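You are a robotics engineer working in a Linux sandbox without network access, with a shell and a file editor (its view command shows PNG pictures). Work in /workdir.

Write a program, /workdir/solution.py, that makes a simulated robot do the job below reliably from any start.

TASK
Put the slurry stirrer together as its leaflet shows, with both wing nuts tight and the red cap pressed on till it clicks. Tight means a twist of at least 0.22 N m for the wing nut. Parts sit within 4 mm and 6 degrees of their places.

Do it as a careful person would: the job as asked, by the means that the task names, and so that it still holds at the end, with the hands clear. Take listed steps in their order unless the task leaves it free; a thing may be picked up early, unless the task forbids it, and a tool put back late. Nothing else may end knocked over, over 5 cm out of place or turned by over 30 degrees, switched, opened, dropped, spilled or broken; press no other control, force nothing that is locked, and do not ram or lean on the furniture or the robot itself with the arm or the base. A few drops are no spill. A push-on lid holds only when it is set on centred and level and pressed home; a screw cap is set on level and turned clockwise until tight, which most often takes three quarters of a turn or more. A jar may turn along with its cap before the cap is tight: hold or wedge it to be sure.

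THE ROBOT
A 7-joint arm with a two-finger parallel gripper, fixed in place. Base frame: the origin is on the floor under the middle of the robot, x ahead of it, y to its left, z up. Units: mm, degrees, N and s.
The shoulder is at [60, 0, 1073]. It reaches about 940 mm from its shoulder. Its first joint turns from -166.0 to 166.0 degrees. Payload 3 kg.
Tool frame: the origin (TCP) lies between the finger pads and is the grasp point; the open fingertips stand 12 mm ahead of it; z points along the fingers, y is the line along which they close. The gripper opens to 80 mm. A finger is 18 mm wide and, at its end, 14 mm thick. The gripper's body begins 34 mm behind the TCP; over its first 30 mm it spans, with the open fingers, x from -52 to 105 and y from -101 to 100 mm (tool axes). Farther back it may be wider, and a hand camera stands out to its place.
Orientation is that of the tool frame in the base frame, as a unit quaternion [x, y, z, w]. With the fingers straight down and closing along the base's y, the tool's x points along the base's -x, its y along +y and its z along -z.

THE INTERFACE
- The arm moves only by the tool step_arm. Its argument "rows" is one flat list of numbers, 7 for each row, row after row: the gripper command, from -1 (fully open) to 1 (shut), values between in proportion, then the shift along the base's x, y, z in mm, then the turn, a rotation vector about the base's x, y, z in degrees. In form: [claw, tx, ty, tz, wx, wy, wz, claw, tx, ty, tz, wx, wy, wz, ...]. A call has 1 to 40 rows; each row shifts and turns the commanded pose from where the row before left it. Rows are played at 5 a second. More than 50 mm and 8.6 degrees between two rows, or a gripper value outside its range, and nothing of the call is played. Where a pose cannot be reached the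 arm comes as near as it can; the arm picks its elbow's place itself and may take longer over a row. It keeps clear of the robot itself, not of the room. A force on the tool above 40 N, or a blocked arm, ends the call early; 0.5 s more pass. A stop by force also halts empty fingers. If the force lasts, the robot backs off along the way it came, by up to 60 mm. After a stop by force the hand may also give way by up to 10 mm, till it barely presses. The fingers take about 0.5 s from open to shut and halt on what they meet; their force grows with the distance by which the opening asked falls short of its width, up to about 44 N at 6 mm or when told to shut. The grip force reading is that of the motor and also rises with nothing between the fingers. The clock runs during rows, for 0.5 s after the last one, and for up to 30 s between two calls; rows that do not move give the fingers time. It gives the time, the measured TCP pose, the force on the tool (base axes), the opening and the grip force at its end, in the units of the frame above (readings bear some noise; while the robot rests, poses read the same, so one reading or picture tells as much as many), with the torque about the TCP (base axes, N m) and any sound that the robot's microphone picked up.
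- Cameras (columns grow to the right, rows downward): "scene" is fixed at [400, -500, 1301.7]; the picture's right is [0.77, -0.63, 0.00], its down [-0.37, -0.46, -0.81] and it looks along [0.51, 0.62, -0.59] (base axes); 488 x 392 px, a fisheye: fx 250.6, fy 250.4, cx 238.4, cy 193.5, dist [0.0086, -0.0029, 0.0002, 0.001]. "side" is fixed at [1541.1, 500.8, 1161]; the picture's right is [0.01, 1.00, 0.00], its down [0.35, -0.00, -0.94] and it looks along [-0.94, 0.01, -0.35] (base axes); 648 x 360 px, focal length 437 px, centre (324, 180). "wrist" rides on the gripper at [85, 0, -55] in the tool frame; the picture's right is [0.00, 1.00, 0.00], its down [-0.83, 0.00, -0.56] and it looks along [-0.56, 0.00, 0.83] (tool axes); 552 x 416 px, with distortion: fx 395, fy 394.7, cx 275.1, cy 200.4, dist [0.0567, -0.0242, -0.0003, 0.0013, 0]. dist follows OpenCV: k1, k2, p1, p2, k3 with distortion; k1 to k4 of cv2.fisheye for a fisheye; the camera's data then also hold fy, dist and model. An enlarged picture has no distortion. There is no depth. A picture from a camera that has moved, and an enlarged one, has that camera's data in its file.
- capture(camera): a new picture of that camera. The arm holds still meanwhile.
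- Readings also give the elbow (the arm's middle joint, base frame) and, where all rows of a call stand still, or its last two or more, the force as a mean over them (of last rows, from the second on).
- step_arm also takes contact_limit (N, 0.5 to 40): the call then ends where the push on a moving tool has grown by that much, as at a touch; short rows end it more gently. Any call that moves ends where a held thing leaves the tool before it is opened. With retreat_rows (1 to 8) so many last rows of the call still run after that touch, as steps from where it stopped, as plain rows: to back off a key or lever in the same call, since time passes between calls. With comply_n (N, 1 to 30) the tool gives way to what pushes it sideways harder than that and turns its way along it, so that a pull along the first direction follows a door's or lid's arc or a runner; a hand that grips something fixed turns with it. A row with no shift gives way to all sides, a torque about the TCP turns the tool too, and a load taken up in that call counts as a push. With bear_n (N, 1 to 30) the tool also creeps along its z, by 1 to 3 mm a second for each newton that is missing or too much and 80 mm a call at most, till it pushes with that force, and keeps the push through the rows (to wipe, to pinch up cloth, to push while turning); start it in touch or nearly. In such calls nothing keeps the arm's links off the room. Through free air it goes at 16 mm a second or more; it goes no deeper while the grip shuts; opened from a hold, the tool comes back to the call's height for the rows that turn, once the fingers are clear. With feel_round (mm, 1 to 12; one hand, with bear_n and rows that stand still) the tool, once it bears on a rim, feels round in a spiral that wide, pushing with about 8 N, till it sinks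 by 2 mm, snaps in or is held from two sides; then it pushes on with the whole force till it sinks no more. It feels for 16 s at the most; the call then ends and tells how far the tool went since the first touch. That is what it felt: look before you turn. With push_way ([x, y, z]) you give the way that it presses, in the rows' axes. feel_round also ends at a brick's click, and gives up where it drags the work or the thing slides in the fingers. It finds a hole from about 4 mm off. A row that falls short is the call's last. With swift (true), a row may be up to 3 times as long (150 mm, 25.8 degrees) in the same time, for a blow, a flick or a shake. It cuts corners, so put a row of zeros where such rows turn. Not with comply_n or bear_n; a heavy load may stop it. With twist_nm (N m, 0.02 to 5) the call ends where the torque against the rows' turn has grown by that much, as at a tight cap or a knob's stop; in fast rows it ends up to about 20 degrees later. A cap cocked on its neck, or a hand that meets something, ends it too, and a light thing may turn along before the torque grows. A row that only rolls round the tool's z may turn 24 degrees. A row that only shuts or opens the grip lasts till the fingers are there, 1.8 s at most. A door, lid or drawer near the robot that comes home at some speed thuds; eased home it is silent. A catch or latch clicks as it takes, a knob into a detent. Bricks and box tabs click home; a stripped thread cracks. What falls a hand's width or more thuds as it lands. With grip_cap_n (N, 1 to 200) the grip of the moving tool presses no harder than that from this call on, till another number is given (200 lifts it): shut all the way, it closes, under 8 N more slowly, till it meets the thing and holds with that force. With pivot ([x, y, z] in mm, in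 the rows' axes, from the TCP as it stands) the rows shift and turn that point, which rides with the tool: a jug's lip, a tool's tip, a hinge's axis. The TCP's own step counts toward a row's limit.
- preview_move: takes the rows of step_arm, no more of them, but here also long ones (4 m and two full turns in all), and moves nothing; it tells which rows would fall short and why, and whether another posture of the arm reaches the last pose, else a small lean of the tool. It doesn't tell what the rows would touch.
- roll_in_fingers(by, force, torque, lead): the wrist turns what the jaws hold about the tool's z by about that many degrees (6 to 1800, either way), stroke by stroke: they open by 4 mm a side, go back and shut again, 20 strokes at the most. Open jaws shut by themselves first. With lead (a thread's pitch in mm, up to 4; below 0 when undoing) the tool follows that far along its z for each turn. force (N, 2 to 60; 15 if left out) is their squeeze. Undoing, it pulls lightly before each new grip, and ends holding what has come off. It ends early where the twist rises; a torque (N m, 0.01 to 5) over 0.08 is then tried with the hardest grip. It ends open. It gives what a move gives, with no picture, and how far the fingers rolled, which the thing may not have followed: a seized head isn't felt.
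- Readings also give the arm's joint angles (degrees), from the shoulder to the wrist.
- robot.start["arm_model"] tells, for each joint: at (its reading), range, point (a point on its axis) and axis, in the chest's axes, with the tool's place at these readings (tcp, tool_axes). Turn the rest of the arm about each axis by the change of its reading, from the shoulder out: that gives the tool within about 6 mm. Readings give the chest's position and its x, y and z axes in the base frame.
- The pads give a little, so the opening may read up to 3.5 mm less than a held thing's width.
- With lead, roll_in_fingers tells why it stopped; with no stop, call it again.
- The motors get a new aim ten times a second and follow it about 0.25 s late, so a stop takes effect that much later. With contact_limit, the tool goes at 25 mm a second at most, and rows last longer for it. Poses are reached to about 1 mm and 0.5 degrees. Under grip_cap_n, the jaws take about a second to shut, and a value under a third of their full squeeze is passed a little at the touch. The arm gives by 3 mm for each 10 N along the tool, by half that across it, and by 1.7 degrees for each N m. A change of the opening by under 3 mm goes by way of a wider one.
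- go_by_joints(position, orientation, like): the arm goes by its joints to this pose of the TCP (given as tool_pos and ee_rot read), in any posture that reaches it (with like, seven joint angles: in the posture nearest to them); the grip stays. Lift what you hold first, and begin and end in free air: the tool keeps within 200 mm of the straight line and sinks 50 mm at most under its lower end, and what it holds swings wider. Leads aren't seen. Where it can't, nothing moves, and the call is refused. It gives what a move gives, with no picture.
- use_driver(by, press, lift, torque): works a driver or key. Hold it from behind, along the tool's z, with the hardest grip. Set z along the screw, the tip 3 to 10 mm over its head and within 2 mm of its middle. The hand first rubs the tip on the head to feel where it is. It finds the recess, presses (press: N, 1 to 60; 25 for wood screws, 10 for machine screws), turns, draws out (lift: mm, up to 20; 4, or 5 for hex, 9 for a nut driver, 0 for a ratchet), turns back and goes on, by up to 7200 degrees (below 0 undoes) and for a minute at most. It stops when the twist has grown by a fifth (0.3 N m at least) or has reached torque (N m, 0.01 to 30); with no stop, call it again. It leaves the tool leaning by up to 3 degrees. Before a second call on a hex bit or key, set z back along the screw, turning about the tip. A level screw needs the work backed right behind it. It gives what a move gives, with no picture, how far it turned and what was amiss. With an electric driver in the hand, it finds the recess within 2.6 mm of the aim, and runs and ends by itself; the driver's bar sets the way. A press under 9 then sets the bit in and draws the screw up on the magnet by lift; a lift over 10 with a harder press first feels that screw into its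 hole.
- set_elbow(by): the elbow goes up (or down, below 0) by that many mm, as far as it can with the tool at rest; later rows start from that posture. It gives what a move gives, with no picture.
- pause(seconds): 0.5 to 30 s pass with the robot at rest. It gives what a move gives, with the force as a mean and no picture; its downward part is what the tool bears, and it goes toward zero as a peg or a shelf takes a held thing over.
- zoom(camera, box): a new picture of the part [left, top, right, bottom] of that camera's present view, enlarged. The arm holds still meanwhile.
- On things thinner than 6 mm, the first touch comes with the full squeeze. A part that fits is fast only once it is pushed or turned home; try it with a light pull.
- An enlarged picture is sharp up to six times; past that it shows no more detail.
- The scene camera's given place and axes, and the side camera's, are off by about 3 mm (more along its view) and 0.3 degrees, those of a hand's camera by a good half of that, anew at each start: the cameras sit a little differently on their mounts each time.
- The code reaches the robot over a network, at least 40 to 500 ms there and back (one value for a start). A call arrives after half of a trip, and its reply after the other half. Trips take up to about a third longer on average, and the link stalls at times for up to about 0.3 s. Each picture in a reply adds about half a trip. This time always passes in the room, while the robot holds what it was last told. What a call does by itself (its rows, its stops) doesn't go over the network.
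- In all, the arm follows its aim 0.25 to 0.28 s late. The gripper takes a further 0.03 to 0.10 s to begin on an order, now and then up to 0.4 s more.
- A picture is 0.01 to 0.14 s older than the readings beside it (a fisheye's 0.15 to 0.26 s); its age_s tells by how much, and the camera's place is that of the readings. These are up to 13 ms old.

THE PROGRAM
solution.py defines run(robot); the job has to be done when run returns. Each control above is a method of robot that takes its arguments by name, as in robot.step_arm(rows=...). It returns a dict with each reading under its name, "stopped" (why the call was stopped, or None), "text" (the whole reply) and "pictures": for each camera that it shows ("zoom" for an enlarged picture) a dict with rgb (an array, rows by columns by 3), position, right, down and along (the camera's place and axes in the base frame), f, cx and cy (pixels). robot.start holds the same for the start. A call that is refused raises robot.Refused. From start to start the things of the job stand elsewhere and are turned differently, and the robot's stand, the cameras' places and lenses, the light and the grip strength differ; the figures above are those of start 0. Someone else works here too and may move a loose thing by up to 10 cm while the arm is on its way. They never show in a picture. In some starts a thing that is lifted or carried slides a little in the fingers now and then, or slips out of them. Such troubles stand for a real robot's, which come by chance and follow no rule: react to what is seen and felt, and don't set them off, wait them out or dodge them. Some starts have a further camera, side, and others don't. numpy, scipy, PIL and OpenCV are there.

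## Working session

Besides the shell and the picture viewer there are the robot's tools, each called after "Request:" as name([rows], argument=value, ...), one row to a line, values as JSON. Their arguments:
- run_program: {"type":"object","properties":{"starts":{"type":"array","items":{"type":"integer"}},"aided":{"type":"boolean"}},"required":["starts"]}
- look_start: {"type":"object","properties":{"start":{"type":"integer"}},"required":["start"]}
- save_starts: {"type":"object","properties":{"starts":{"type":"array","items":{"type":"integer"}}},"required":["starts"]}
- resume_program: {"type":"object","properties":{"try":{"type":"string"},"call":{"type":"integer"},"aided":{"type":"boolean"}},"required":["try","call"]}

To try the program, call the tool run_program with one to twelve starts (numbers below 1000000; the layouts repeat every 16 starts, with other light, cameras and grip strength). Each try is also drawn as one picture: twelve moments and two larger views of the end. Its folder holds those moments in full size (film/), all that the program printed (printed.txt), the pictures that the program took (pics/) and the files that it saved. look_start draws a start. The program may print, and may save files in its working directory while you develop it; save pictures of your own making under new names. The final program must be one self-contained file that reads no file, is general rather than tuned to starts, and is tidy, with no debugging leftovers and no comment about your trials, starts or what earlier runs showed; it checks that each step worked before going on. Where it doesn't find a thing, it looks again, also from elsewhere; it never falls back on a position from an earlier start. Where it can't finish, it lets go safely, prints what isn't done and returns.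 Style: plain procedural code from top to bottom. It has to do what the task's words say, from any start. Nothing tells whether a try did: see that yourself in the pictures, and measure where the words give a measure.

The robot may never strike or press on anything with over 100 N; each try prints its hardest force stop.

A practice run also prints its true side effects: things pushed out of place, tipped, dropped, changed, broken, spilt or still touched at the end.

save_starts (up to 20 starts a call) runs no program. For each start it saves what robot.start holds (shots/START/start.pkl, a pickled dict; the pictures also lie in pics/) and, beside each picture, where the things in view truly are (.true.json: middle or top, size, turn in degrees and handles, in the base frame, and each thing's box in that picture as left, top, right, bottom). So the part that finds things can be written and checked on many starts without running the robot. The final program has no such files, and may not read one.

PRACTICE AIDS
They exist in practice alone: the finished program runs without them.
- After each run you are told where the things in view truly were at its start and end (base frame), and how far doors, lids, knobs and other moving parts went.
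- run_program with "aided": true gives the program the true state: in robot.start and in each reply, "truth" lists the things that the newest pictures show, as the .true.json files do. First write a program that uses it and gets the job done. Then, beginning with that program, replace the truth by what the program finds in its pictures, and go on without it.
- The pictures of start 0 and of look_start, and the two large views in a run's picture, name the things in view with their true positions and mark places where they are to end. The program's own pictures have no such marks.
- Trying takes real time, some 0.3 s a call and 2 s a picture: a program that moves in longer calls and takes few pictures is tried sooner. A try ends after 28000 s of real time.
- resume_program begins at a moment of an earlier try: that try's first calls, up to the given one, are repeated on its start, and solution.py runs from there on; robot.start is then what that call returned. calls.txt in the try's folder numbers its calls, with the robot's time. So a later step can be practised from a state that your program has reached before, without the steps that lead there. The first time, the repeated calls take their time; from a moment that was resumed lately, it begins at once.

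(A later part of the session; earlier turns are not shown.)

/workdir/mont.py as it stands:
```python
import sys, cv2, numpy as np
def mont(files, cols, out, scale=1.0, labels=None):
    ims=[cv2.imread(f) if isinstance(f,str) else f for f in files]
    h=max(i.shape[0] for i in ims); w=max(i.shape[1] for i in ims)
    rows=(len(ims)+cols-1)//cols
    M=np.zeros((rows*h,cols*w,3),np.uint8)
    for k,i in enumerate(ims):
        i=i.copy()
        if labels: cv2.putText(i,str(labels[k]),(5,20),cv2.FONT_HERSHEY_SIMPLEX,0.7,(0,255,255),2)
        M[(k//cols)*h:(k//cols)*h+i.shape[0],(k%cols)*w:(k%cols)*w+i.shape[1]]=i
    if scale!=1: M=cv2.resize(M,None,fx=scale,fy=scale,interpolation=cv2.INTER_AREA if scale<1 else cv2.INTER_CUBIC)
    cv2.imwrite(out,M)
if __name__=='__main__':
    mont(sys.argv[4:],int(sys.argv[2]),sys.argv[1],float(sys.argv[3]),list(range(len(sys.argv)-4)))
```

View /workdir/v/scene.png

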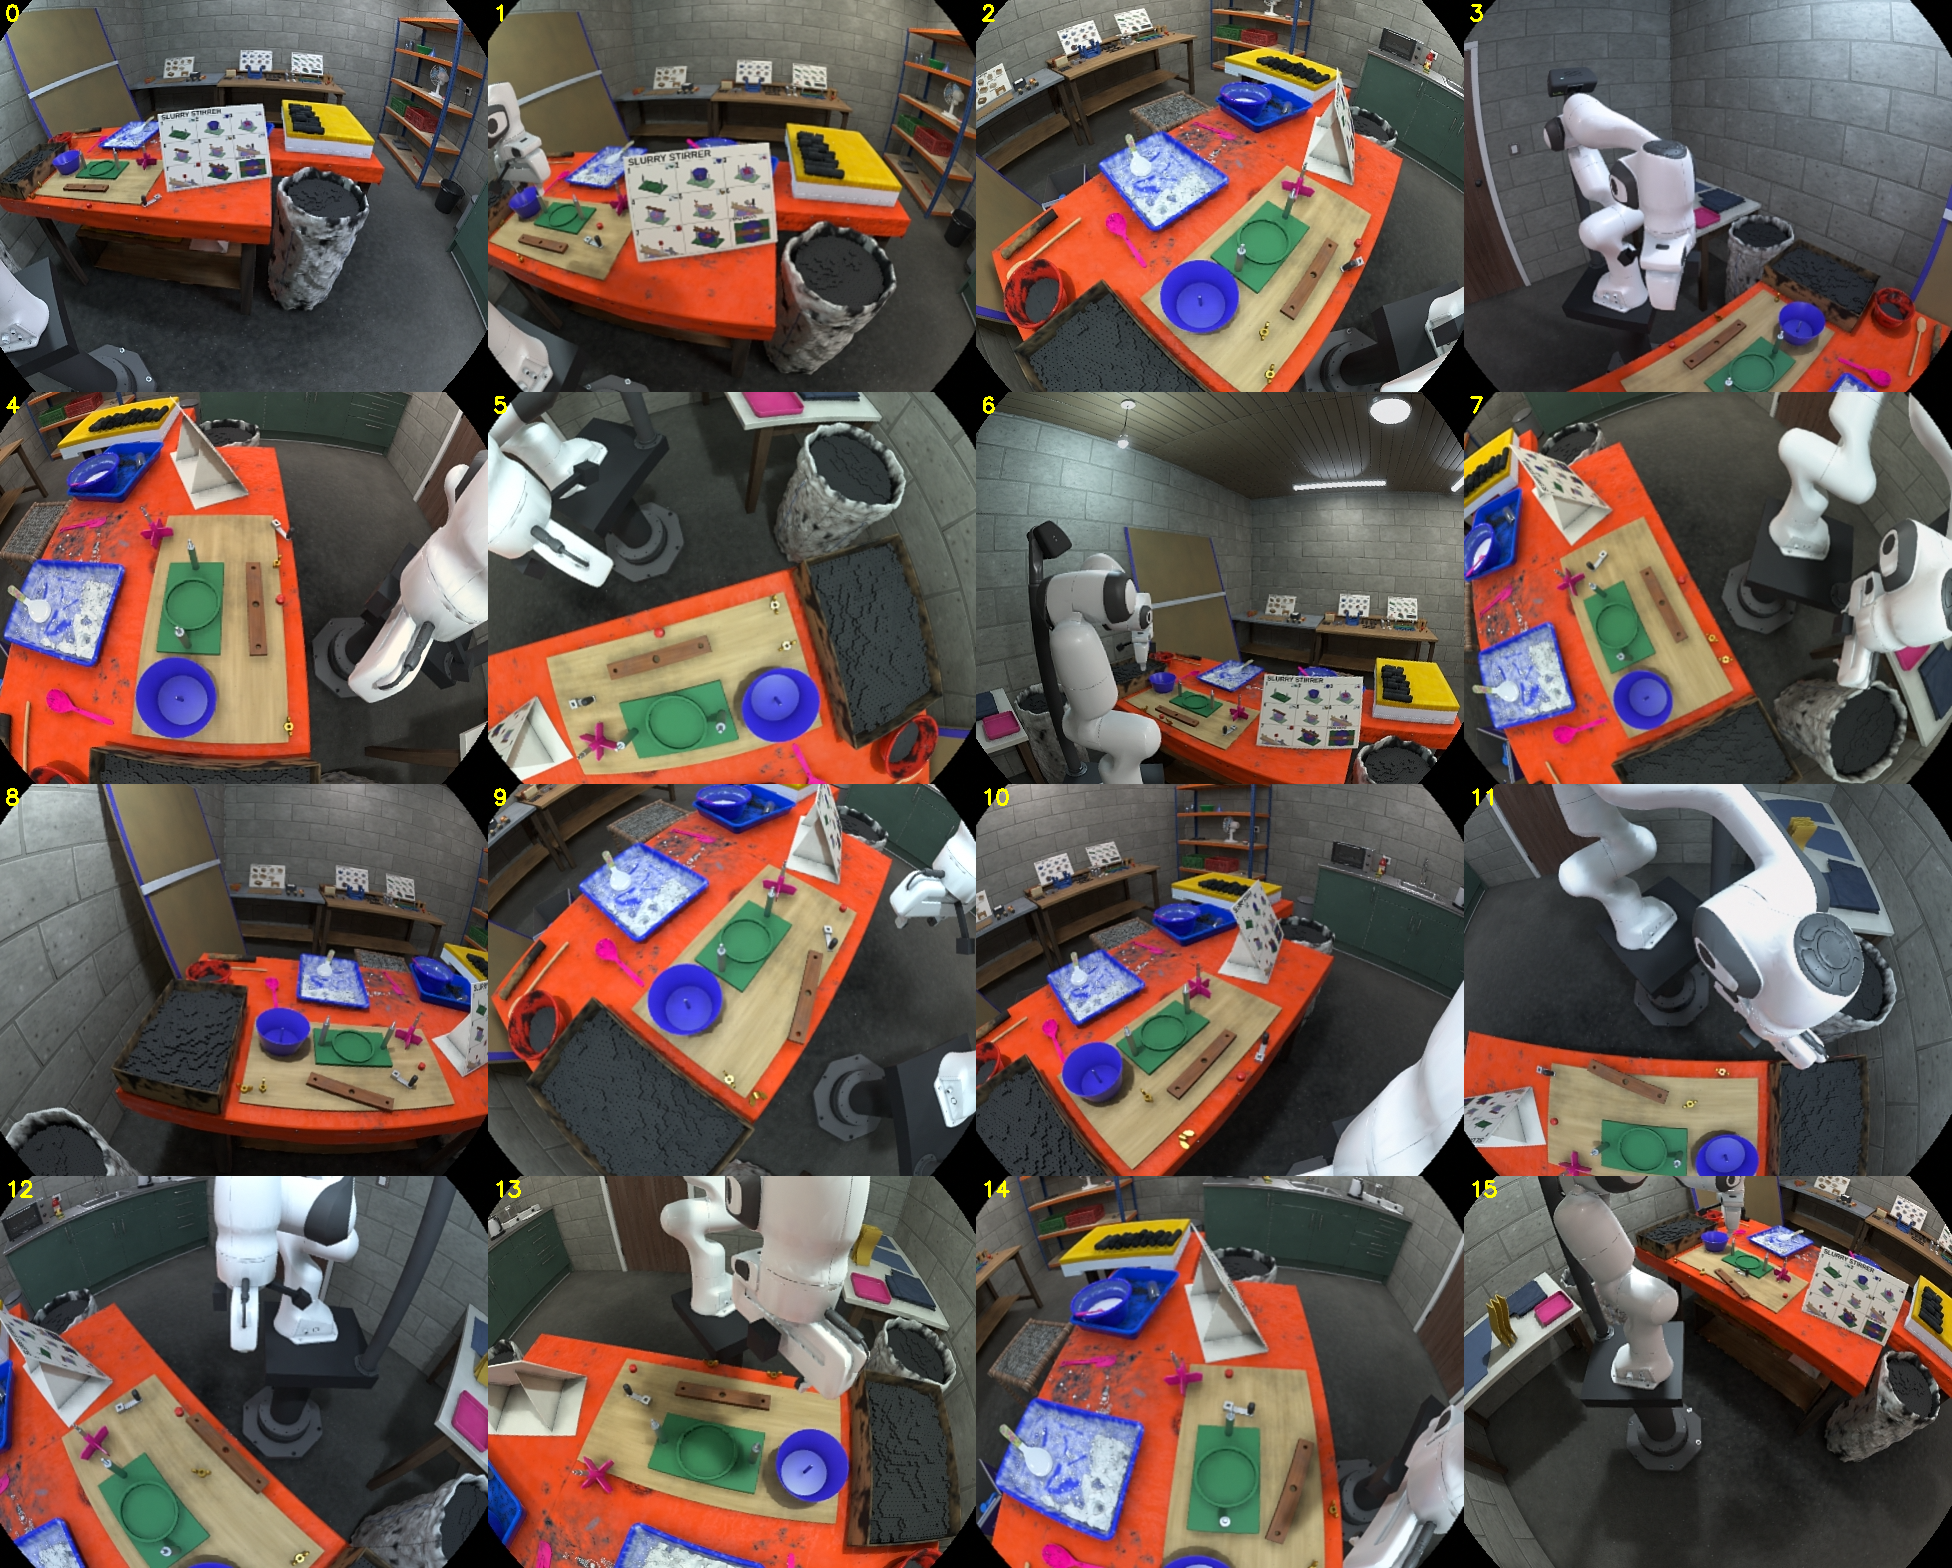

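View /workdir/v/wrist.png

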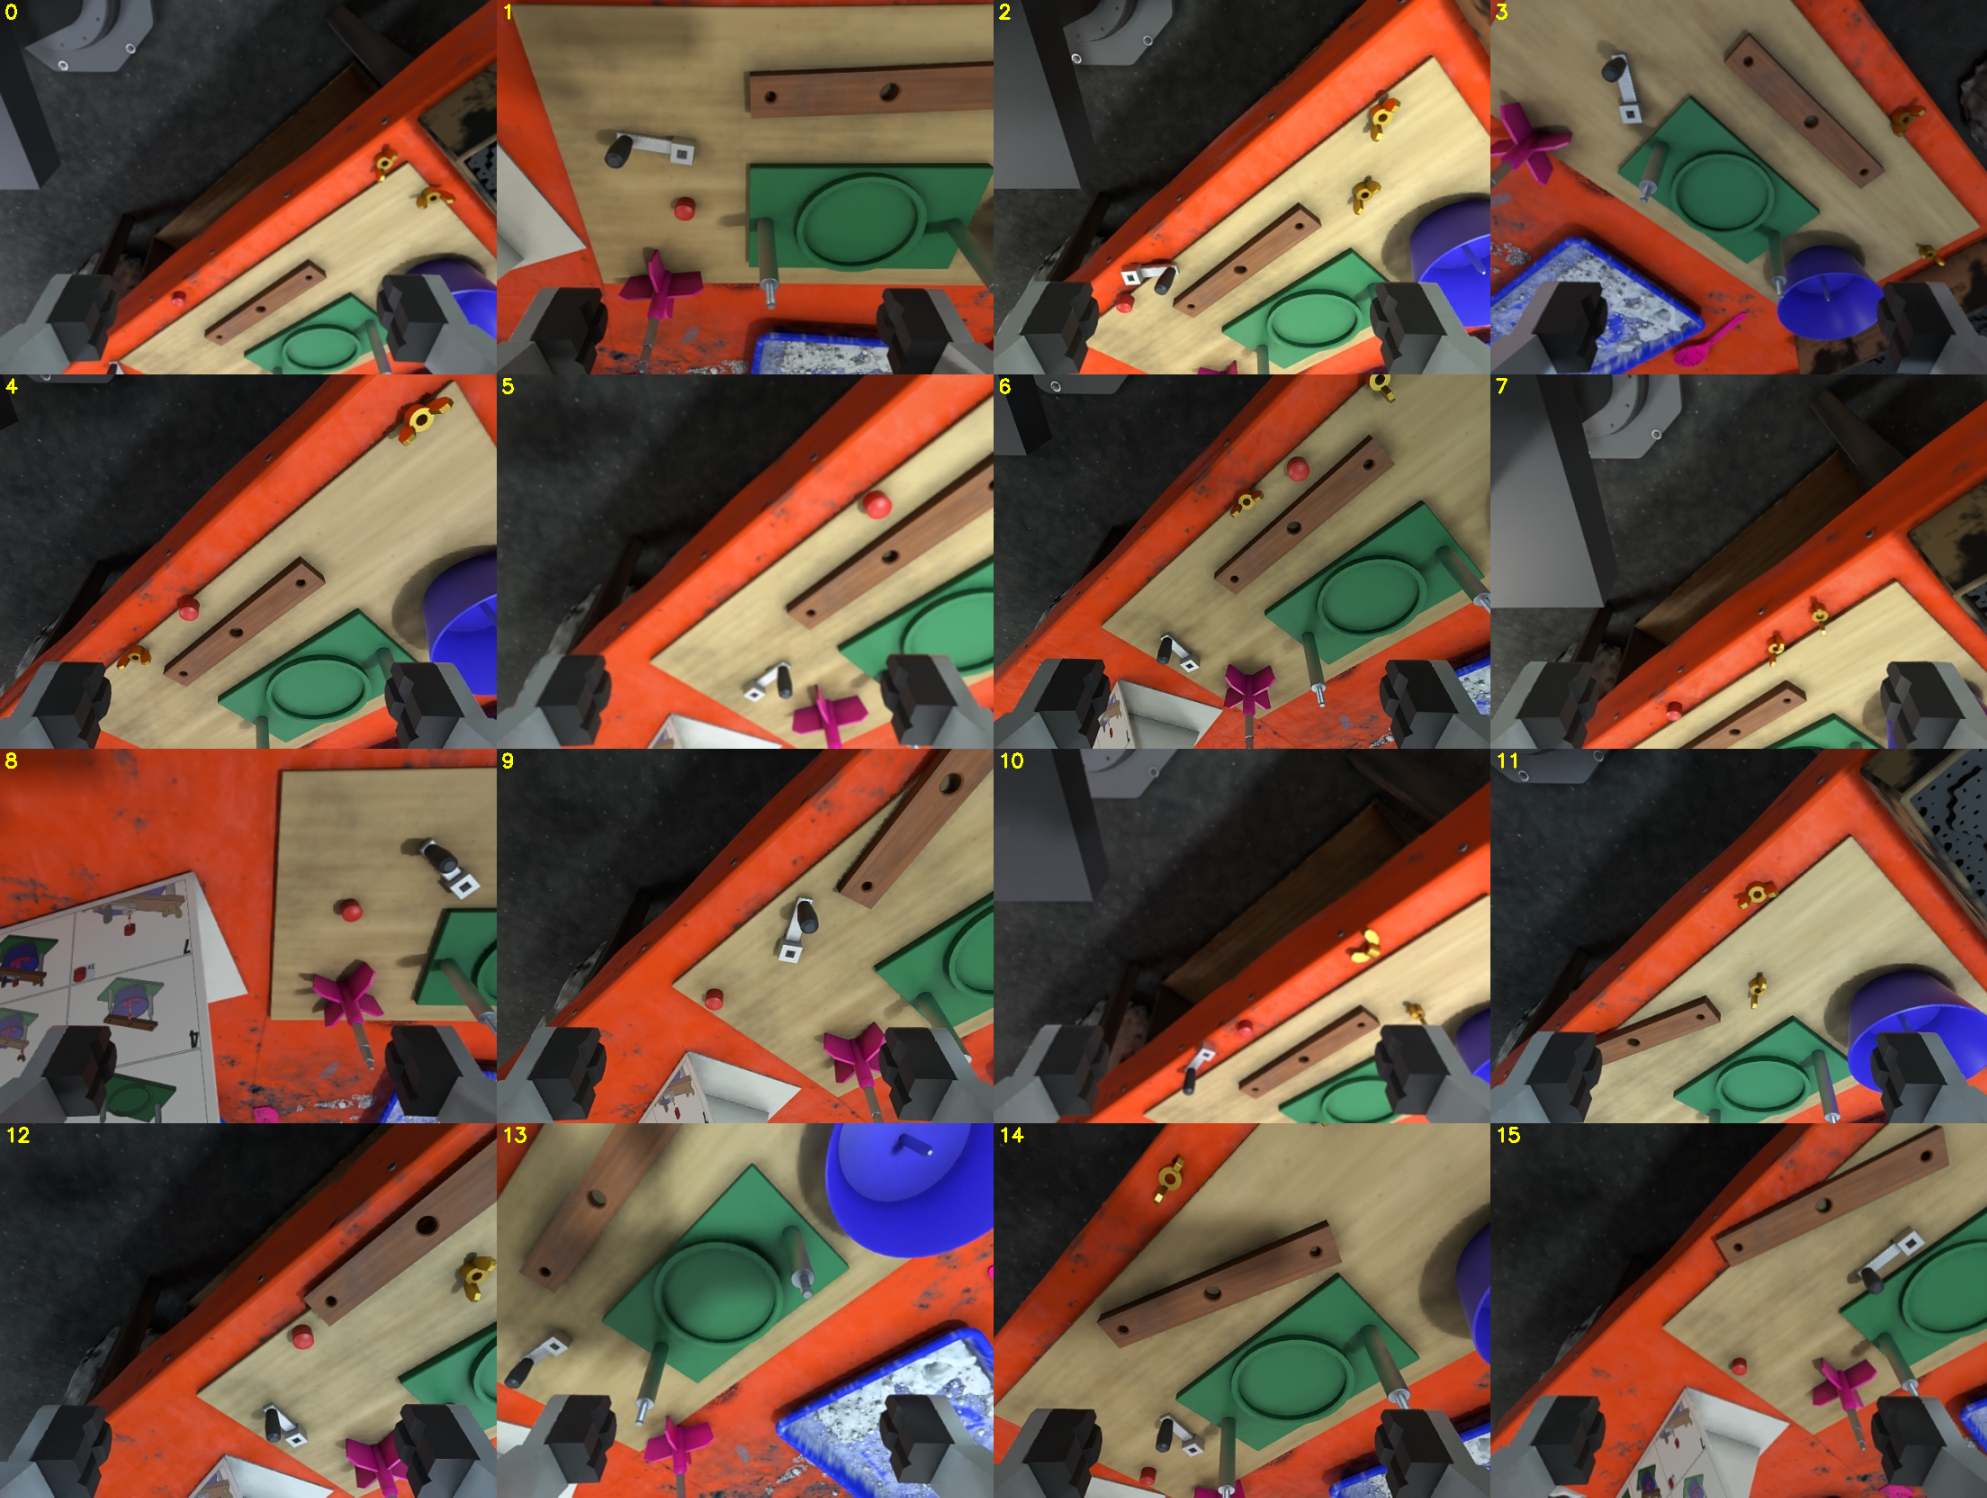

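```bash
cd /workdir; cat > solution.py <<'E'
def run(robot):
    r=robot.zoom(camera='scene',box=[130,135,295,268])
    print(r['text'])
    for b in ([135,150,195,200],[185,150,245,200],[230,148,290,198],[140,190,200,230],[185,185,245,230],[230,180,290,225],[140,220,200,265],[190,215,250,260],[235,210,295,255]):
        robot.zoom(camera='scene',box=b)
    r=robot.zoom(camera='wrist',box=[100,100,250,220])
    print(r['text'], r['pictures'].keys(), {k:v for k,v in r['pictures']['zoom'].items() if k!='rgb'})
    r=robot.capture(camera='wrist')
    print(r)
    print([m for m in dir(robot) if not m.startswith('_')])
E
```

```text
(no output)
```

Request:
run_program(starts=[1], aided=true)

```text
start 1: the program ran to its end; ended at 5 s after 12 calls; force stops 0; side effects: none; picture: runs/002_start1/film.png
truly, at the start (base frame, mm): small stirrer bowl middle [583.0, 417.0, 795.0], turned -90.0 degrees; stirrer paddle middle [675.0, -32.0, 820.0], turned 6.0 degrees; bridge bar middle [428.0, 195.0, 766.0], turned -88.0 degrees; crank middle [483.0, -16.0, 782.0], turned -100.0 degrees; wing nut middle [467.0, 524.0, 759.0], turned -4.0 degrees; wing nut middle [342.0, 238.0, 763.0], turned 73.0 degrees; shaft cap middle [561.0, 5.0, 768.0], turned 6.0 degrees; plywood work board middle [528.0, 195.0, 754.0], turned -90.0 degrees; stirrer stand middle [578.0, 195.0, 819.0], turned -90.0 degrees
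truly, at the end (base frame, mm): small stirrer bowl middle [583.0, 417.0, 795.0], turned -90.0 degrees; stirrer paddle middle [675.0, -32.0, 820.0], turned 6.0 degrees; bridge bar middle [428.0, 195.0, 766.0], turned -88.0 degrees; crank middle [483.0, -16.0, 782.0], turned -100.0 degrees; wing nut middle [467.0, 524.0, 759.0], turned -4.0 degrees; wing nut middle [342.0, 238.0, 763.0], turned 73.0 degrees; shaft cap middle [561.0, 5.0, 768.0], turned 6.0 degrees; plywood work board middle [528.0, 195.0, 754.0], turned -90.0 degrees; stirrer stand middle [578.0, 195.0, 819.0], turned -90.0 degrees
820.0], 'size': [106.0, 106.0, 123.0], 'yaw': 6.0, 'tilt': 0, 'foot_top_z': [759.0, 882.0]}, {'name': 'bridge bar', 'centre': [428.0, 195.0, 766.0], 'size': [240.0, 38.0, 14.0], 'yaw': -88.0, 'tilt': 0, 'foot_top_z': [759.0, 773.0]}, {'name': 'crank', 'centre': [483.0, -16.0, 782.0], 'size': [76.0, 22.0, 46.0], 'yaw': -100.0, 'tilt': 0, 'foot_top_z': [759.0, 805.0]}, {'name': 'wing nut', 'centre': [467.0, 524.0, 759.0], 'size': [42.0, 18.0, 26.0], 'yaw': -4.0, 'tilt': 90, 'foot_top_z': [744.0, 773.0]}, {'name': 'wing nut', 'centre': [342.0, 238.0, 763.0], 'size': [42.0, 18.0, 26.0], 'yaw': 73.0, 'tilt': 0, 'foot_top_z': [750.0, 776.0]}, {'name': 'shaft cap', 'centre': [561.0, 5.0, 768.0], 'size': [22.0, 22.0, 18.0], 'yaw': 6.0, 'tilt': 0, 'foot_top_z': [759.0, 777.0]}, {'name': 'plywood work board', 'centre': [528.0, 195.0, 754.0], 'size': [620.0, 330.0, 9.0], 'yaw': -90.0, 'tilt': 0, 'foot_top_z': [750.0, 759.0]}, {'name': 'stirrer stand', 'centre': [578.0, 195.0, 819.0], 'size': [240.0, 144.0, 120.0], 'yaw': -90.0, 'tilt': 0, 'foot_top_z': [759.0, 879.0]}], 'pictures': {'wrist': {'position': array([ 318.9,   68.9, 1071.6]), 'right': array([-6.e-04,  1.e+00,  7.e-04]), 'down':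 array([8.266e-01, 2.000e-04, 5.627e-01]), 'along': array([ 0.5627,  0.0009, -0.8266]), 'f': 395.0, 'cx': 275.1, 'cy': 200.4, 'fy': 394.7, 'dist': array([ 0.0567, -0.0242, -0.0003,  0.0013,  0.    ]), 'model': 'radial', 'age_s': 0.037, 'rgb': array([[[137,  36,  10],
        [137,  37,  10],
        [136,  36,   8],
        ...,
        [120,  45,  31],
        [121,  45,  31],
        [121,  44,  30]],

       [[138,  37,  10],
        [138,  38,  11],
        [136,  36,   8],
        ...,
        [117,  47,  33],
        [115,  44,  30],
        [116,  43,  29]],

       [[138,  38,  11],
        [139,  38,  12],
        [138,  37,  10],
        ...,
        [103,  44,  29],
        [102,  43,  28],
        [101,  41,  26]],

       ...,

       [[ 67,  66,  63],
        [ 58,  55,  53],
        [ 55,  51,  49],
        ...,
        [ 84,  85,  83],
        [ 84,  85,  83],
        [ 86,  87,  86]],

       [[ 55,  52,  49],
        [ 57,  52,  50],
        [ 56,  51,  50],
        ...,
        [ 84,  86,  83],
        [ 85,  87,  84],
        [ 85,  86,  85]],

       [[ 55,  50,  47],
        [ 56,  50,  48],
        [ 57,  51,  50],
        ...,
        [ 86,  89,  85],
        [ 86,  89,  85],
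        [ 84,  86,  84]]], shape=(416, 552, 3), dtype=uint8)}}}
['Refused', 'start']
```

Request:
look_start(start=4)

```text
time_s: 0.0
tool_pos: [151.7, 453.9, 1013.7]
ee_rot: [0.0, 1.0, 0.0, 0.0]
ft_force: [-0.2, 0.1, -0.7]
ft_torque: [0.0, 0.03, 0.01]
grip_width: 79.9
gripper_force: 0.1
joint angles: [77.8, -10.3, 0.7, 139.3, 0.2, 51.0, 78.4]
elbow: [63.3, 23.9, 1397.3]
chest position: [-0.0, 0.0, 1072.8]
chest axes: [[1.0, 0.0, 0.0], [0.0, 1.0, 0.0], [0.0, 0.0, 1.0]]
pictures: runs/003_start4/pics/000_scene.png, runs/003_start4/pics/000_wrist.png, runs/003_start4/pics/000_side.png
```

```bash
cd /workdir; ls -R runs/002_start1; cat runs/002_start1/calls.txt; head -c 2500 runs/002_start1/printed.txt; cd runs/002_start1/pics; python3 /workdir/mont.py /workdir/v/a.png 3 1 $(ls *zoom.png | sed -n 2,10p)
```

```text
runs/002_start1:
calls.txt
film
film.png
pics
printed.txt
solution.py

runs/002_start1/film:
00_0s.png
01_0s.png
02_0s.png
03_0s.png
04_0s.png
05_0s.png
06_5s.png
07_5s.png
08_5s.png
09_5s.png
10_5s.png
11_5s.png

runs/002_start1/pics:
000_scene.json
000_scene.png
000_side.json
000_side.png
000_wrist.json
000_wrist.png
001_zoom.json
001_zoom.png
002_zoom.json
002_zoom.png
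003_zoom.json
003_zoom.png
004_zoom.json
004_zoom.png
005_zoom.json
005_zoom.png
006_zoom.json
006_zoom.png
007_zoom.json
007_zoom.png
008_zoom.json
008_zoom.png
009_zoom.json
009_zoom.png
010_zoom.json
010_zoom.png
011_zoom.json
011_zoom.png
012_wrist.json
012_wrist.png
1 0.2 s zoom
2 0.6 s zoom
3 1.0 s zoom
4 1.4 s zoom
5 1.8 s zoom
6 2.1 s zoom
7 2.5 s zoom
8 2.9 s zoom
9 3.3 s zoom
10 3.7 s zoom
11 4.1 s zoom
12 4.5 s capture
2.73 times; it has an f, cx and cy of its own
3.49 times; it has an f, cx and cy of its own dict_keys(['zoom']) {'position': array([ 318.9,   68.9, 1071.6]), 'right': array([-7.e-04,  1.e+00,  7.e-04]), 'down': array([8.266e-01, 2.000e-04, 5.627e-01]), 'along': array([ 0.5627,  0.0009, -0.8266]), 'f': 1376.6, 'cx': 622.0, 'cy': 348.8, 'age_s': 0.024}
{'stopped': None, 'text': 'taken', 'taken': '', 'truth': [{'name': 'small stirrer bowl', 'centre': [583.0, 417.0, 795.0], 'size': [154.0, 154.0, 73.0], 'yaw': -90.0, 'tilt': 0, 'foot_top_z': [759.0, 832.0]}, {'name': 'stirrer paddle', 'centre': [675.0, -32.0, 820.0], 'size': [106.0, 106.0, 123.0], 'yaw': 6.0, 'tilt': 0, 'foot_top_z': [759.0, 882.0]}, {'name': 'bridge bar', 'centre': [428.0, 195.0, 766.0], 'size': [240.0, 38.0, 14.0], 'yaw': -88.0, 'tilt': 0, 'foot_top_z': [759.0, 773.0]}, {'name': 'crank', 'centre': [483.0, -16.0, 782.0], 'size': [76.0, 22.0, 46.0], 'yaw': -100.0, 'tilt': 0, 'foot_top_z': [759.0, 805.0]}, {'name': 'wing nut', 'centre': [467.0, 524.0, 759.0], 'size': [42.0, 18.0, 26.0], 'yaw': -4.0, 'tilt': 90, 'foot_top_z': [744.0, 773.0]}, {'name': 'wing nut', 'centre': [342.0, 238.0, 763.0], 'size': [42.0, 18.0, 26.0], 'yaw': 73.0, 'tilt': 0, 'foot_top_z': [750.0, 776.0]}, {'name': 'shaft cap', 'centre': [561.0, 5.0, 768.0], 'size': [22.0, 22.0, 18.0], 'yaw': 6.0, 'tilt': 0, 'foot_top_z':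 [759.0, 777.0]}, {'name': 'plywood work board', 'centre': [528.0, 195.0, 754.0], 'size': [620.0, 330.0, 9.0], 'yaw': -90.0, 'tilt': 0, 'foot_top_z': [750.0, 759.0]}, {'name': 'stirrer stand', 'centre': [578.0, 195.0, 819.0], 'size': [240.0, 144.0, 120.0], 'yaw': -90.0, 'tilt': 0, 'foot_top_z': [759.0, 879.0]}], 'pictures': {'wrist': {'position': array([ 318.9,   68.9, 1071.6]), 'right': array([-6.e-04,  1.e+00,  7.e-04]), 'down': array([8.266e-01, 2.000e-04, 5.627e-01]), 'along': array([ 0.5627,  0.0009, -0.8266]), 'f': 395.0, 'cx': 275.1, 'cy': 200.4, 'fy': 394.7, 'dist': array([ 0.0567, -0.0242, -0.0003,  0.0013,  0.    ]), 'model': 'radial', 'age_s': 0.037, 'rgb': array([[[137,  36,  10],
        [137,  37,  10],
        [136,  36,   8],
        ...,
        [120,  45,  31],
        [121,  45,  31],
        [121,  44,  30]],

       [[138,  37,  10],
        [138,  38,  11],
        [136,  36,   8],
        ...,
        [117,  47,  33],
        [115,  44,  30],
        [116,  43,  29]],

       [[138,  38,  11],
        [139,  38,  12],
        [138,  37,  10],
        ...,
        [103,  44,  29],
     
```

View /workdir/v/a.png

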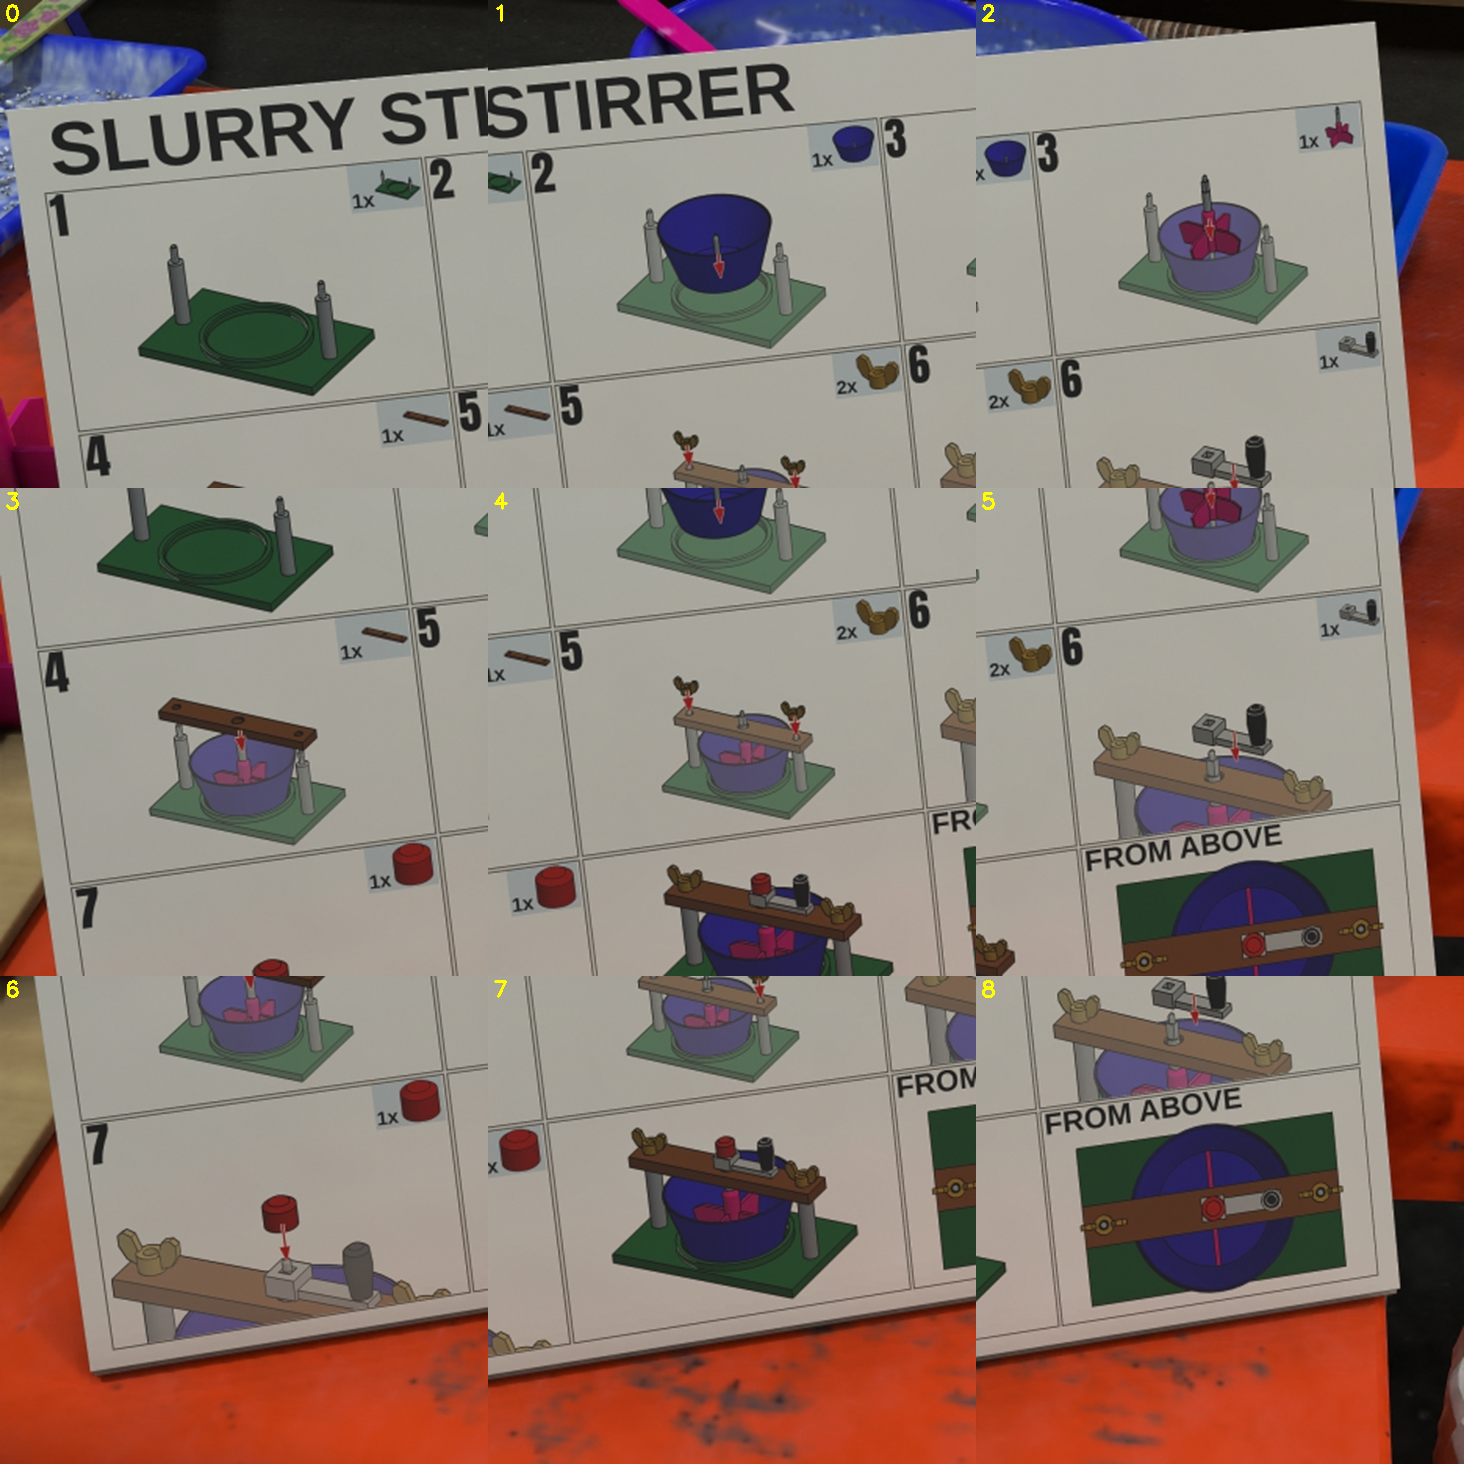

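View /workdir/runs/002_start1/film.png

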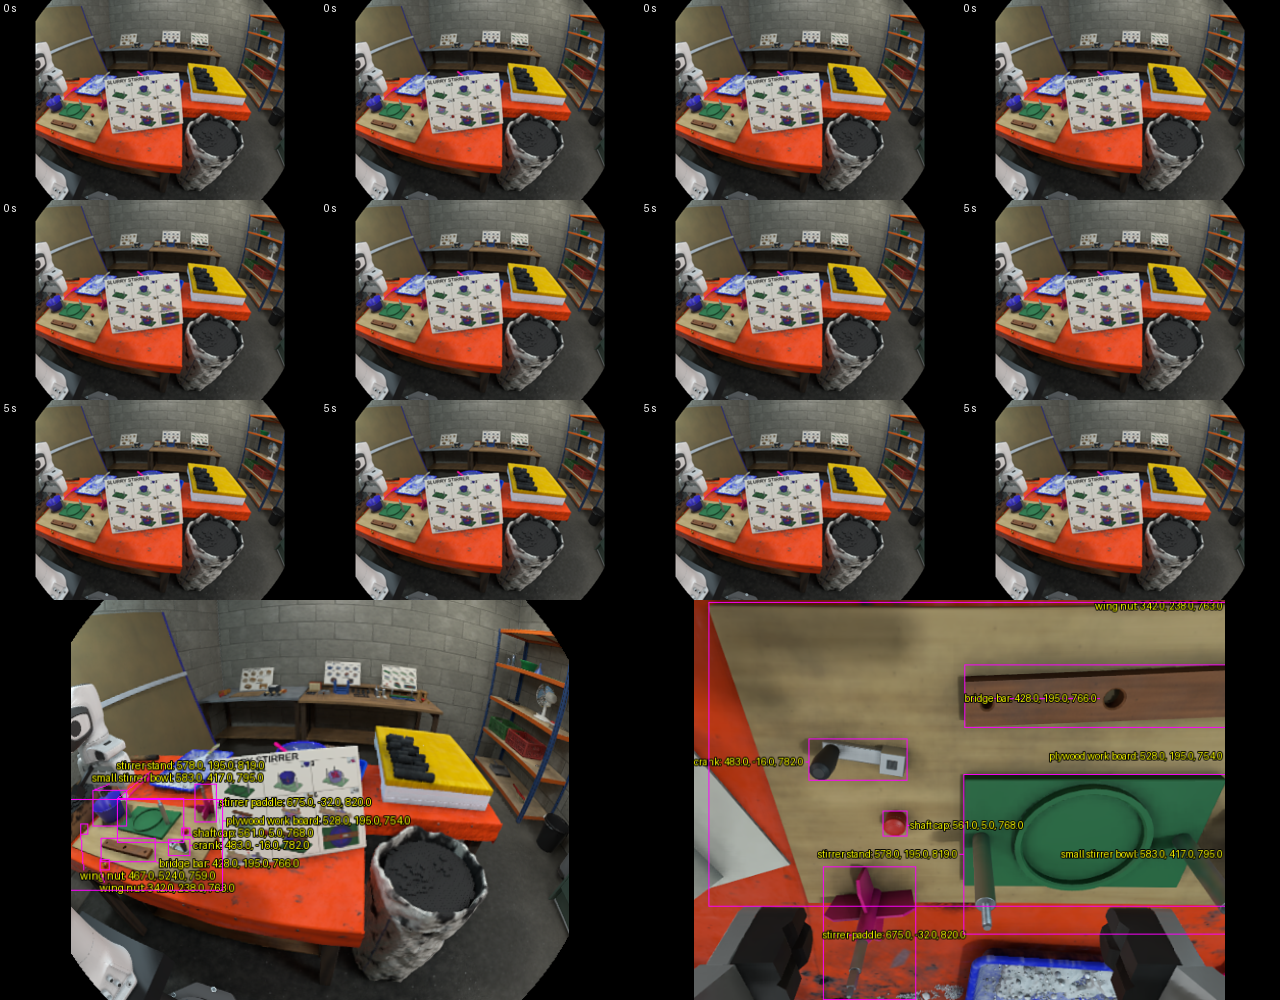

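```bash
cd /workdir; mkdir -p dev; cat > dev/lib0.py <<'E'
import numpy as np, cv2, pickle, time
from scipy.spatial.transform import Rotation as Rot
S={}
def init(robot):
    S['r']=robot; S['last']=robot.start; S['claw']=-1.0
def note(r):
    if 'tool_pos' in r: S['last']=r
    return r
def pose():
    return np.array(S['last']['tool_pos'],float), Rot.from_quat(S['last']['ee_rot']).as_matrix()
def Rz(a): return Rot.from_euler('z',a,degrees=True).as_matrix()
def Ry(a): return Rot.from_euler('y',a,degrees=True).as_matrix()
def Rx(a): return Rot.from_euler('x',a,degrees=True).as_matrix()
DOWN=np.diag([-1.,1,-1])
def down(yaw,pitch=0,roll=0): return Rz(yaw)@DOWN@Ry(pitch)@Rx(roll)
def claw_for(w): return float(np.clip(1-w/40,-1,1))
def show(r,tag=''):
    print(tag,'t',r.get('time_s'),'p',r.get('tool_pos'),'q',r.get('ee_rot'),'F',r.get('ft_force'),'T',r.get('ft_torque'),'w',r.get('grip_width'),'g',r.get('gripper_force'),'J',r.get('joint angles'),'STOP',r.get('stopped'))
def move(p,R=None,claw=None,step=45,turn=8,hold=1,**kw):
    p0,R0=pose()
    if R is None: R=R0
    if claw is not None: S['claw']=claw
    d=np.array(p,float)-p0; w=Rot.from_matrix(R@R0.T).as_rotvec(degrees=True)
    n=max(1,int(np.ceil(max(np.linalg.norm(d)/step,np.linalg.norm(w)/turn))))
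    rows=[[S['claw'],*(d/n),*(w/n)]]*n+[[S['claw'],0,0,0,0,0,0]]*hold
    for i in range(0,len(rows),40):
        r=note(S['r'].step_arm(rows=[float(x) for row in rows[i:i+40] for x in row],**kw))
        if r['stopped']: break
    return r
def grip(w=None,n=3,**kw):
    S['claw']=1.0 if w is None else claw_for(w)
    return note(S['r'].step_arm(rows=[S['claw'],0,0,0,0,0,0]*n,**kw))
CAM=np.array([85.,0,-55]); ALONG=np.array([-0.5632,0,0.8264])
def aim(target,R,dist):
    return np.array(target,float)-R@(ALONG*dist)-R@CAM
def zoom(target,half):
    p,R=pose()
    c=R.T@(np.array(target,float)-p)-CAM
    z=c@ALONG; x=c[1]; y=c@np.array([-0.8264,0,-0.5632])
    u=275+395*x/z; v=200+395*y/z; h=max(half*395/z,35)
    return S['r'].zoom(camera='wrist',box=[int(max(0,u-h)),int(max(0,v-h)),int(min(552,u+h)),int(min(416,v+h))])
def truth(r,name):
    return [t for t in r.get('truth',[]) if name in t['name']]
E
cat > dev/e1.py <<'E'
def run(robot):
    init(robot)
    T={}
    for t in robot.start['truth']: T.setdefault(t['name'],[]).append(t)
    def look(c,R,dist,halves):
        p=aim(c,R,dist)
        p0,_=pose()
        move([p0[0],p0[1],max(p0[2],1000)])
        move([p[0],p[1],max(p[2],1000)],R)
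        r=move(p,R,hold=2); show(r,str(c)); print(r['text'] if not S.get('x') else '', list(r.get('pictures',{}))); S['x']=1
        for h in halves:
            if isinstance(h,tuple): zoom(h[0],h[1])
            else: zoom(c,h)
    look([578,195,780],down(0,34.3),330,[135])
    look([578,90,860],down(0,0),170,[25])
    look([583,417,790],down(0,0),260,[90])
    look([583,417,790],down(0,34.3),300,[90])
    look([675,-32,820],down(0,0),250,[80,([675,-32,868],22)])
    look([675,-32,820],down(0,34.3),260,[70,([675,-32,868],15)])
    look([483,-16,775],down(0,0),170,[45])
    look([483,-16,775],down(0,34.3),200,[45])
    look([561,5,768],down(0,0),170,[20])
    look([428,195,773],down(0,34.3),300,[130,20])
    look([342,238,763],down(0,0),170,[28])
    look([342,238,763],down(0,34.3),170,[28])
    look([467,524,759],down(0,0),170,[28])
    look([467,524,759],down(0,34.3),170,[28])
E
cat dev/lib0.py dev/e1.py > solution.py
```

```text
(no output)
```

Request:
run_program(starts=[1], aided=true)

```text
start 1: the program ran to its end; ended at 81 s after 59 calls; force stops 0; side effects: dust carton is still touched; picture: runs/004_start1/film.png
truly, at the start (base frame, mm): small stirrer bowl middle [583.0, 417.0, 795.0], turned -90.0 degrees; stirrer paddle middle [675.0, -32.0, 820.0], turned 6.0 degrees; bridge bar middle [428.0, 195.0, 766.0], turned -88.0 degrees; crank middle [483.0, -16.0, 782.0], turned -100.0 degrees; wing nut middle [467.0, 524.0, 759.0], turned -4.0 degrees; wing nut middle [342.0, 238.0, 763.0], turned 73.0 degrees; shaft cap middle [561.0, 5.0, 768.0], turned 6.0 degrees; plywood work board middle [528.0, 195.0, 754.0], turned -90.0 degrees; stirrer stand middle [578.0, 195.0, 819.0], turned -90.0 degrees
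truly, at the end (base frame, mm): small stirrer bowl middle [583.0, 417.0, 795.0], turned -90.0 degrees; stirrer paddle middle [675.0, -32.0, 820.0], turned 6.0 degrees; bridge bar middle [428.0, 195.0, 766.0], turned -88.0 degrees; crank middle [483.0, -16.0, 782.0], turned -100.0 degrees; wing nut middle [467.0, 524.0, 759.0], turned -4.0 degrees; wing nut middle [342.0, 238.0, 763.0], turned 73.0 degrees; shaft cap middle [561.0, 5.0, 768.0], turned 6.0 degrees; low brown carton middle [533.0, 675.0, 797.0], turned 90.0 degrees; plywood work board middle [528.0, 195.0, 754.0], turned -90.0 degrees; stirrer stand middle [578.0, 195.0, 819.0], turned -90.0 degrees; pink serving spoon middle [814.0, 448.0, 757.0], turned -7.0 degrees; red basin middle [845.0, 705.0, 791.0], turned 90.0 degrees
0.0, 1.0, 0.0], [0.0, 0.0, 1.0]] []
[578, 90, 860] t 9.8 p [567.0, 89.8, 945.5] q [0.003, 1.0, 0.001, 0.001] F [0.3, 0.2, 0.0] T [-0.01, 0.03, 0.0] w 79.8 g 0.0 J [9.0, 4.6, 1.0, 133.2, 0.1, 42.1, 10.3] STOP None
 []
[583, 417, 790] t 15.8 p [521.5, 416.7, 949.7] q [0.001, 1.0, 0.001, -0.001] F [0.0, -0.4, -0.9] T [0.03, -0.03, 0.0] w 79.8 g 0.0 J [28.1, 20.9, 15.0, 109.7, -6.7, 50.1, 46.5] STOP None
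 []
[583, 417, 790] t 20.5 p [615.8, 415.7, 1000.4] q [-0.002, 0.962, 0.001, -0.274] F [0.1, 0.3, 0.4] T [-0.03, -0.01, 0.0] w 79.8 g 0.1 J [26.3, 63.2, 16.1, 29.5, 4.6, 114.2, 37.8] STOP None
 []
[675, -32, 820] t 26.9 p [619.4, -32.0, 971.6] q [-0.001, 1.0, -0.001, -0.001] F [0.6, 1.2, -0.1] T [-0.03, -0.02, -0.02] w 79.8 g 0.0 J [-4.5, 9.0, 1.3, 122.6, -0.4, 48.5, -3.0] STOP None
 []
[675, -32, 820] t 32.3 p [713.5, -31.8, 987.9] q [0.0, 0.956, 0.001, -0.294] F [-0.7, -0.7, -0.5] T [0.05, 0.0, 0.02] w 79.8 g 0.1 J [-2.7, 54.6, 0.9, 44.7, -1.9, 114.9, -2.3] STOP None
 []
[483, -16, 775] t 38.7 p [472.6, -15.1, 859.2] q [0.0, 1.0, -0.003, 0.0] F [-0.3, 1.0, 0.1] T [0.02, 0.01, 0.01] w 79.8 g 0.0 J [-3.3, 2.4, 1.2, 154.0, -0.8, 23.6, -1.4] STOP None
 []
[483, -16, 775] t 44.8 p [522.9, -15.0, 881.6] q [0.001, 0.955, -0.001, -0.296] F [0.0, -0.3, 0.3] T [-0.01, -0.02, -0.03] w 79.8 g 0.1 J [-4.8, 21.5, 3.4, 117.3, -2.1, 75.6, 0.1] STOP None
 []
[561, 5, 768] t 50.6 p [550.1, 4.7, 851.6] q [-0.002, 1.0, 0.001, 0.003] F [0.0, -0.9, 0.7] T [-0.01, 0.01, 0.02] w 79.8 g 0.1 J [-3.5, 13.2, 3.8, 139.6, -1.7, 27.0, 1.5] STOP None
 []
[428, 195, 773] t 56.1 p [468.2, 194.7, 978.1] q [0.001, 0.955, 0.002, -0.297] F [-0.7, 0.1, -0.8] T [-0.01, 0.03, -0.01] w 79.8 g 0.0 J [6.7, 9.9, 14.2, 118.9, 9.8, 84.0, 17.7] STOP None
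 []
[342, 238, 763] t 62.0 p [331.1, 237.7, 847.9] q [0.0, 1.0, -0.002, -0.001] F [0.2, -0.5, -0.1] T [0.0, -0.01, -0.02] w 79.8 g 0.0 J [9.9, -2.5, 32.4, 163.2, 4.0, 19.1, 38.5] STOP None
 []
[342, 238, 763] t 68.1 p [380.9, 237.7, 840.5] q [0.0, 0.956, -0.001, -0.295] F [-0.7, 0.1, 0.1] T [0.01, 0.02, -0.02] w 79.8 g 0.1 J [12.3, 16.6, 17.5, 135.2, 13.5, 59.8, 20.4] STOP None
 []
[467, 524, 759] t 74.7 p [456.1, 523.2, 844.7] q [0.0, 1.0, 0.001, 0.001] F [1.1, 0.2, 1.4] T [-0.03, 0.0, -0.01] w 79.8 g 0.2 J [34.3, 37.5, 20.4, 102.3, -18.1, 43.3, 64.1] STOP None
 []
[467, 524, 759] t 80.8 p [506.0, 523.8, 836.7] q [-0.001, 0.956, -0.001, -0.295] F [0.3, -0.1, 0.4] T [0.0, -0.03, 0.03] w 79.8 g 0.1 J [29.5, 62.1, 23.8, 59.8, 2.9, 85.5, 44.9] STOP None
 []
```

```bash
cd /workdir; head -20 runs/004_start1/printed.txt; cd runs/004_start1/pics; ls *zoom.png; python3 /workdir/mont.py /workdir/v/a.png 3 1 $(ls *zoom.png | sed -n 1,9p);  python3 /workdir/mont.py /workdir/v/b.png 3 1 $(ls *zoom.png | sed -n 10,20p)
```

```text
[578, 195, 780] t 4.7 p [617.8, 194.5, 1017.6] q [-0.001, 0.956, 0.002, -0.294] F [-0.2, -0.4, 0.6] T [-0.01, 0.0, 0.01] w 79.8 g 0.0 J [12.2, 32.6, 4.8, 78.3, 7.3, 102.0, 16.3] STOP None
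time_s: 4.7
tool_pos: [617.8, 194.5, 1017.6]
ee_rot: [-0.001, 0.956, 0.002, -0.294]
ft_force: [-0.2, -0.4, 0.6]
mean force: [-0.12, -0.01, 0.24]
ft_torque: [-0.01, 0.0, 0.01]
grip_width: 79.8
gripper_force: 0.0
joint angles: [12.2, 32.6, 4.8, 78.3, 7.3, 102.0, 16.3]
elbow: [293.8, 57.2, 1297.3]
joints allow a turn about the tool's z of: [110.0, -260.0]
chest position: [-0.0, 0.1, 1073.1]
chest axes: [[1.0, 0.0, 0.0], [0.0, 1.0, 0.0], [0.0, 0.0, 1.0]] []
[578, 90, 860] t 9.8 p [567.0, 89.8, 945.5] q [0.003, 1.0, 0.001, 0.001] F [0.3, 0.2, 0.0] T [-0.01, 0.03, 0.0] w 79.8 g 0.0 J [9.0, 4.6, 1.0, 133.2, 0.1, 42.1, 10.3] STOP None
 []
[583, 417, 790] t 15.8 p [521.5, 416.7, 949.7] q [0.001, 1.0, 0.001, -0.001] F [0.0, -0.4, -0.9] T [0.03, -0.03, 0.0] w 79.8 g 0.0 J [28.1, 20.9, 15.0, 109.7, -6.7, 50.1, 46.5] STOP None
 []
[583, 417, 790] t 20.5 p [615.8, 415.7, 1000.4] q [-0.002, 0.962, 0.001, -0.274] F [0.1, 0.3, 0.4] T [-0.03, -0.01, 0.0] w 79.8 g 0.1 J [26.3, 63.2, 16.1, 29.5, 4.6, 114.2, 37.8] STOP None
 []
004_zoom.png
009_zoom.png
014_zoom.png
019_zoom.png
024_zoom.png
025_zoom.png
030_zoom.png
031_zoom.png
036_zoom.png
041_zoom.png
046_zoom.png
051_zoom.png
052_zoom.png
057_zoom.png
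062_zoom.png
067_zoom.png
072_zoom.png
```

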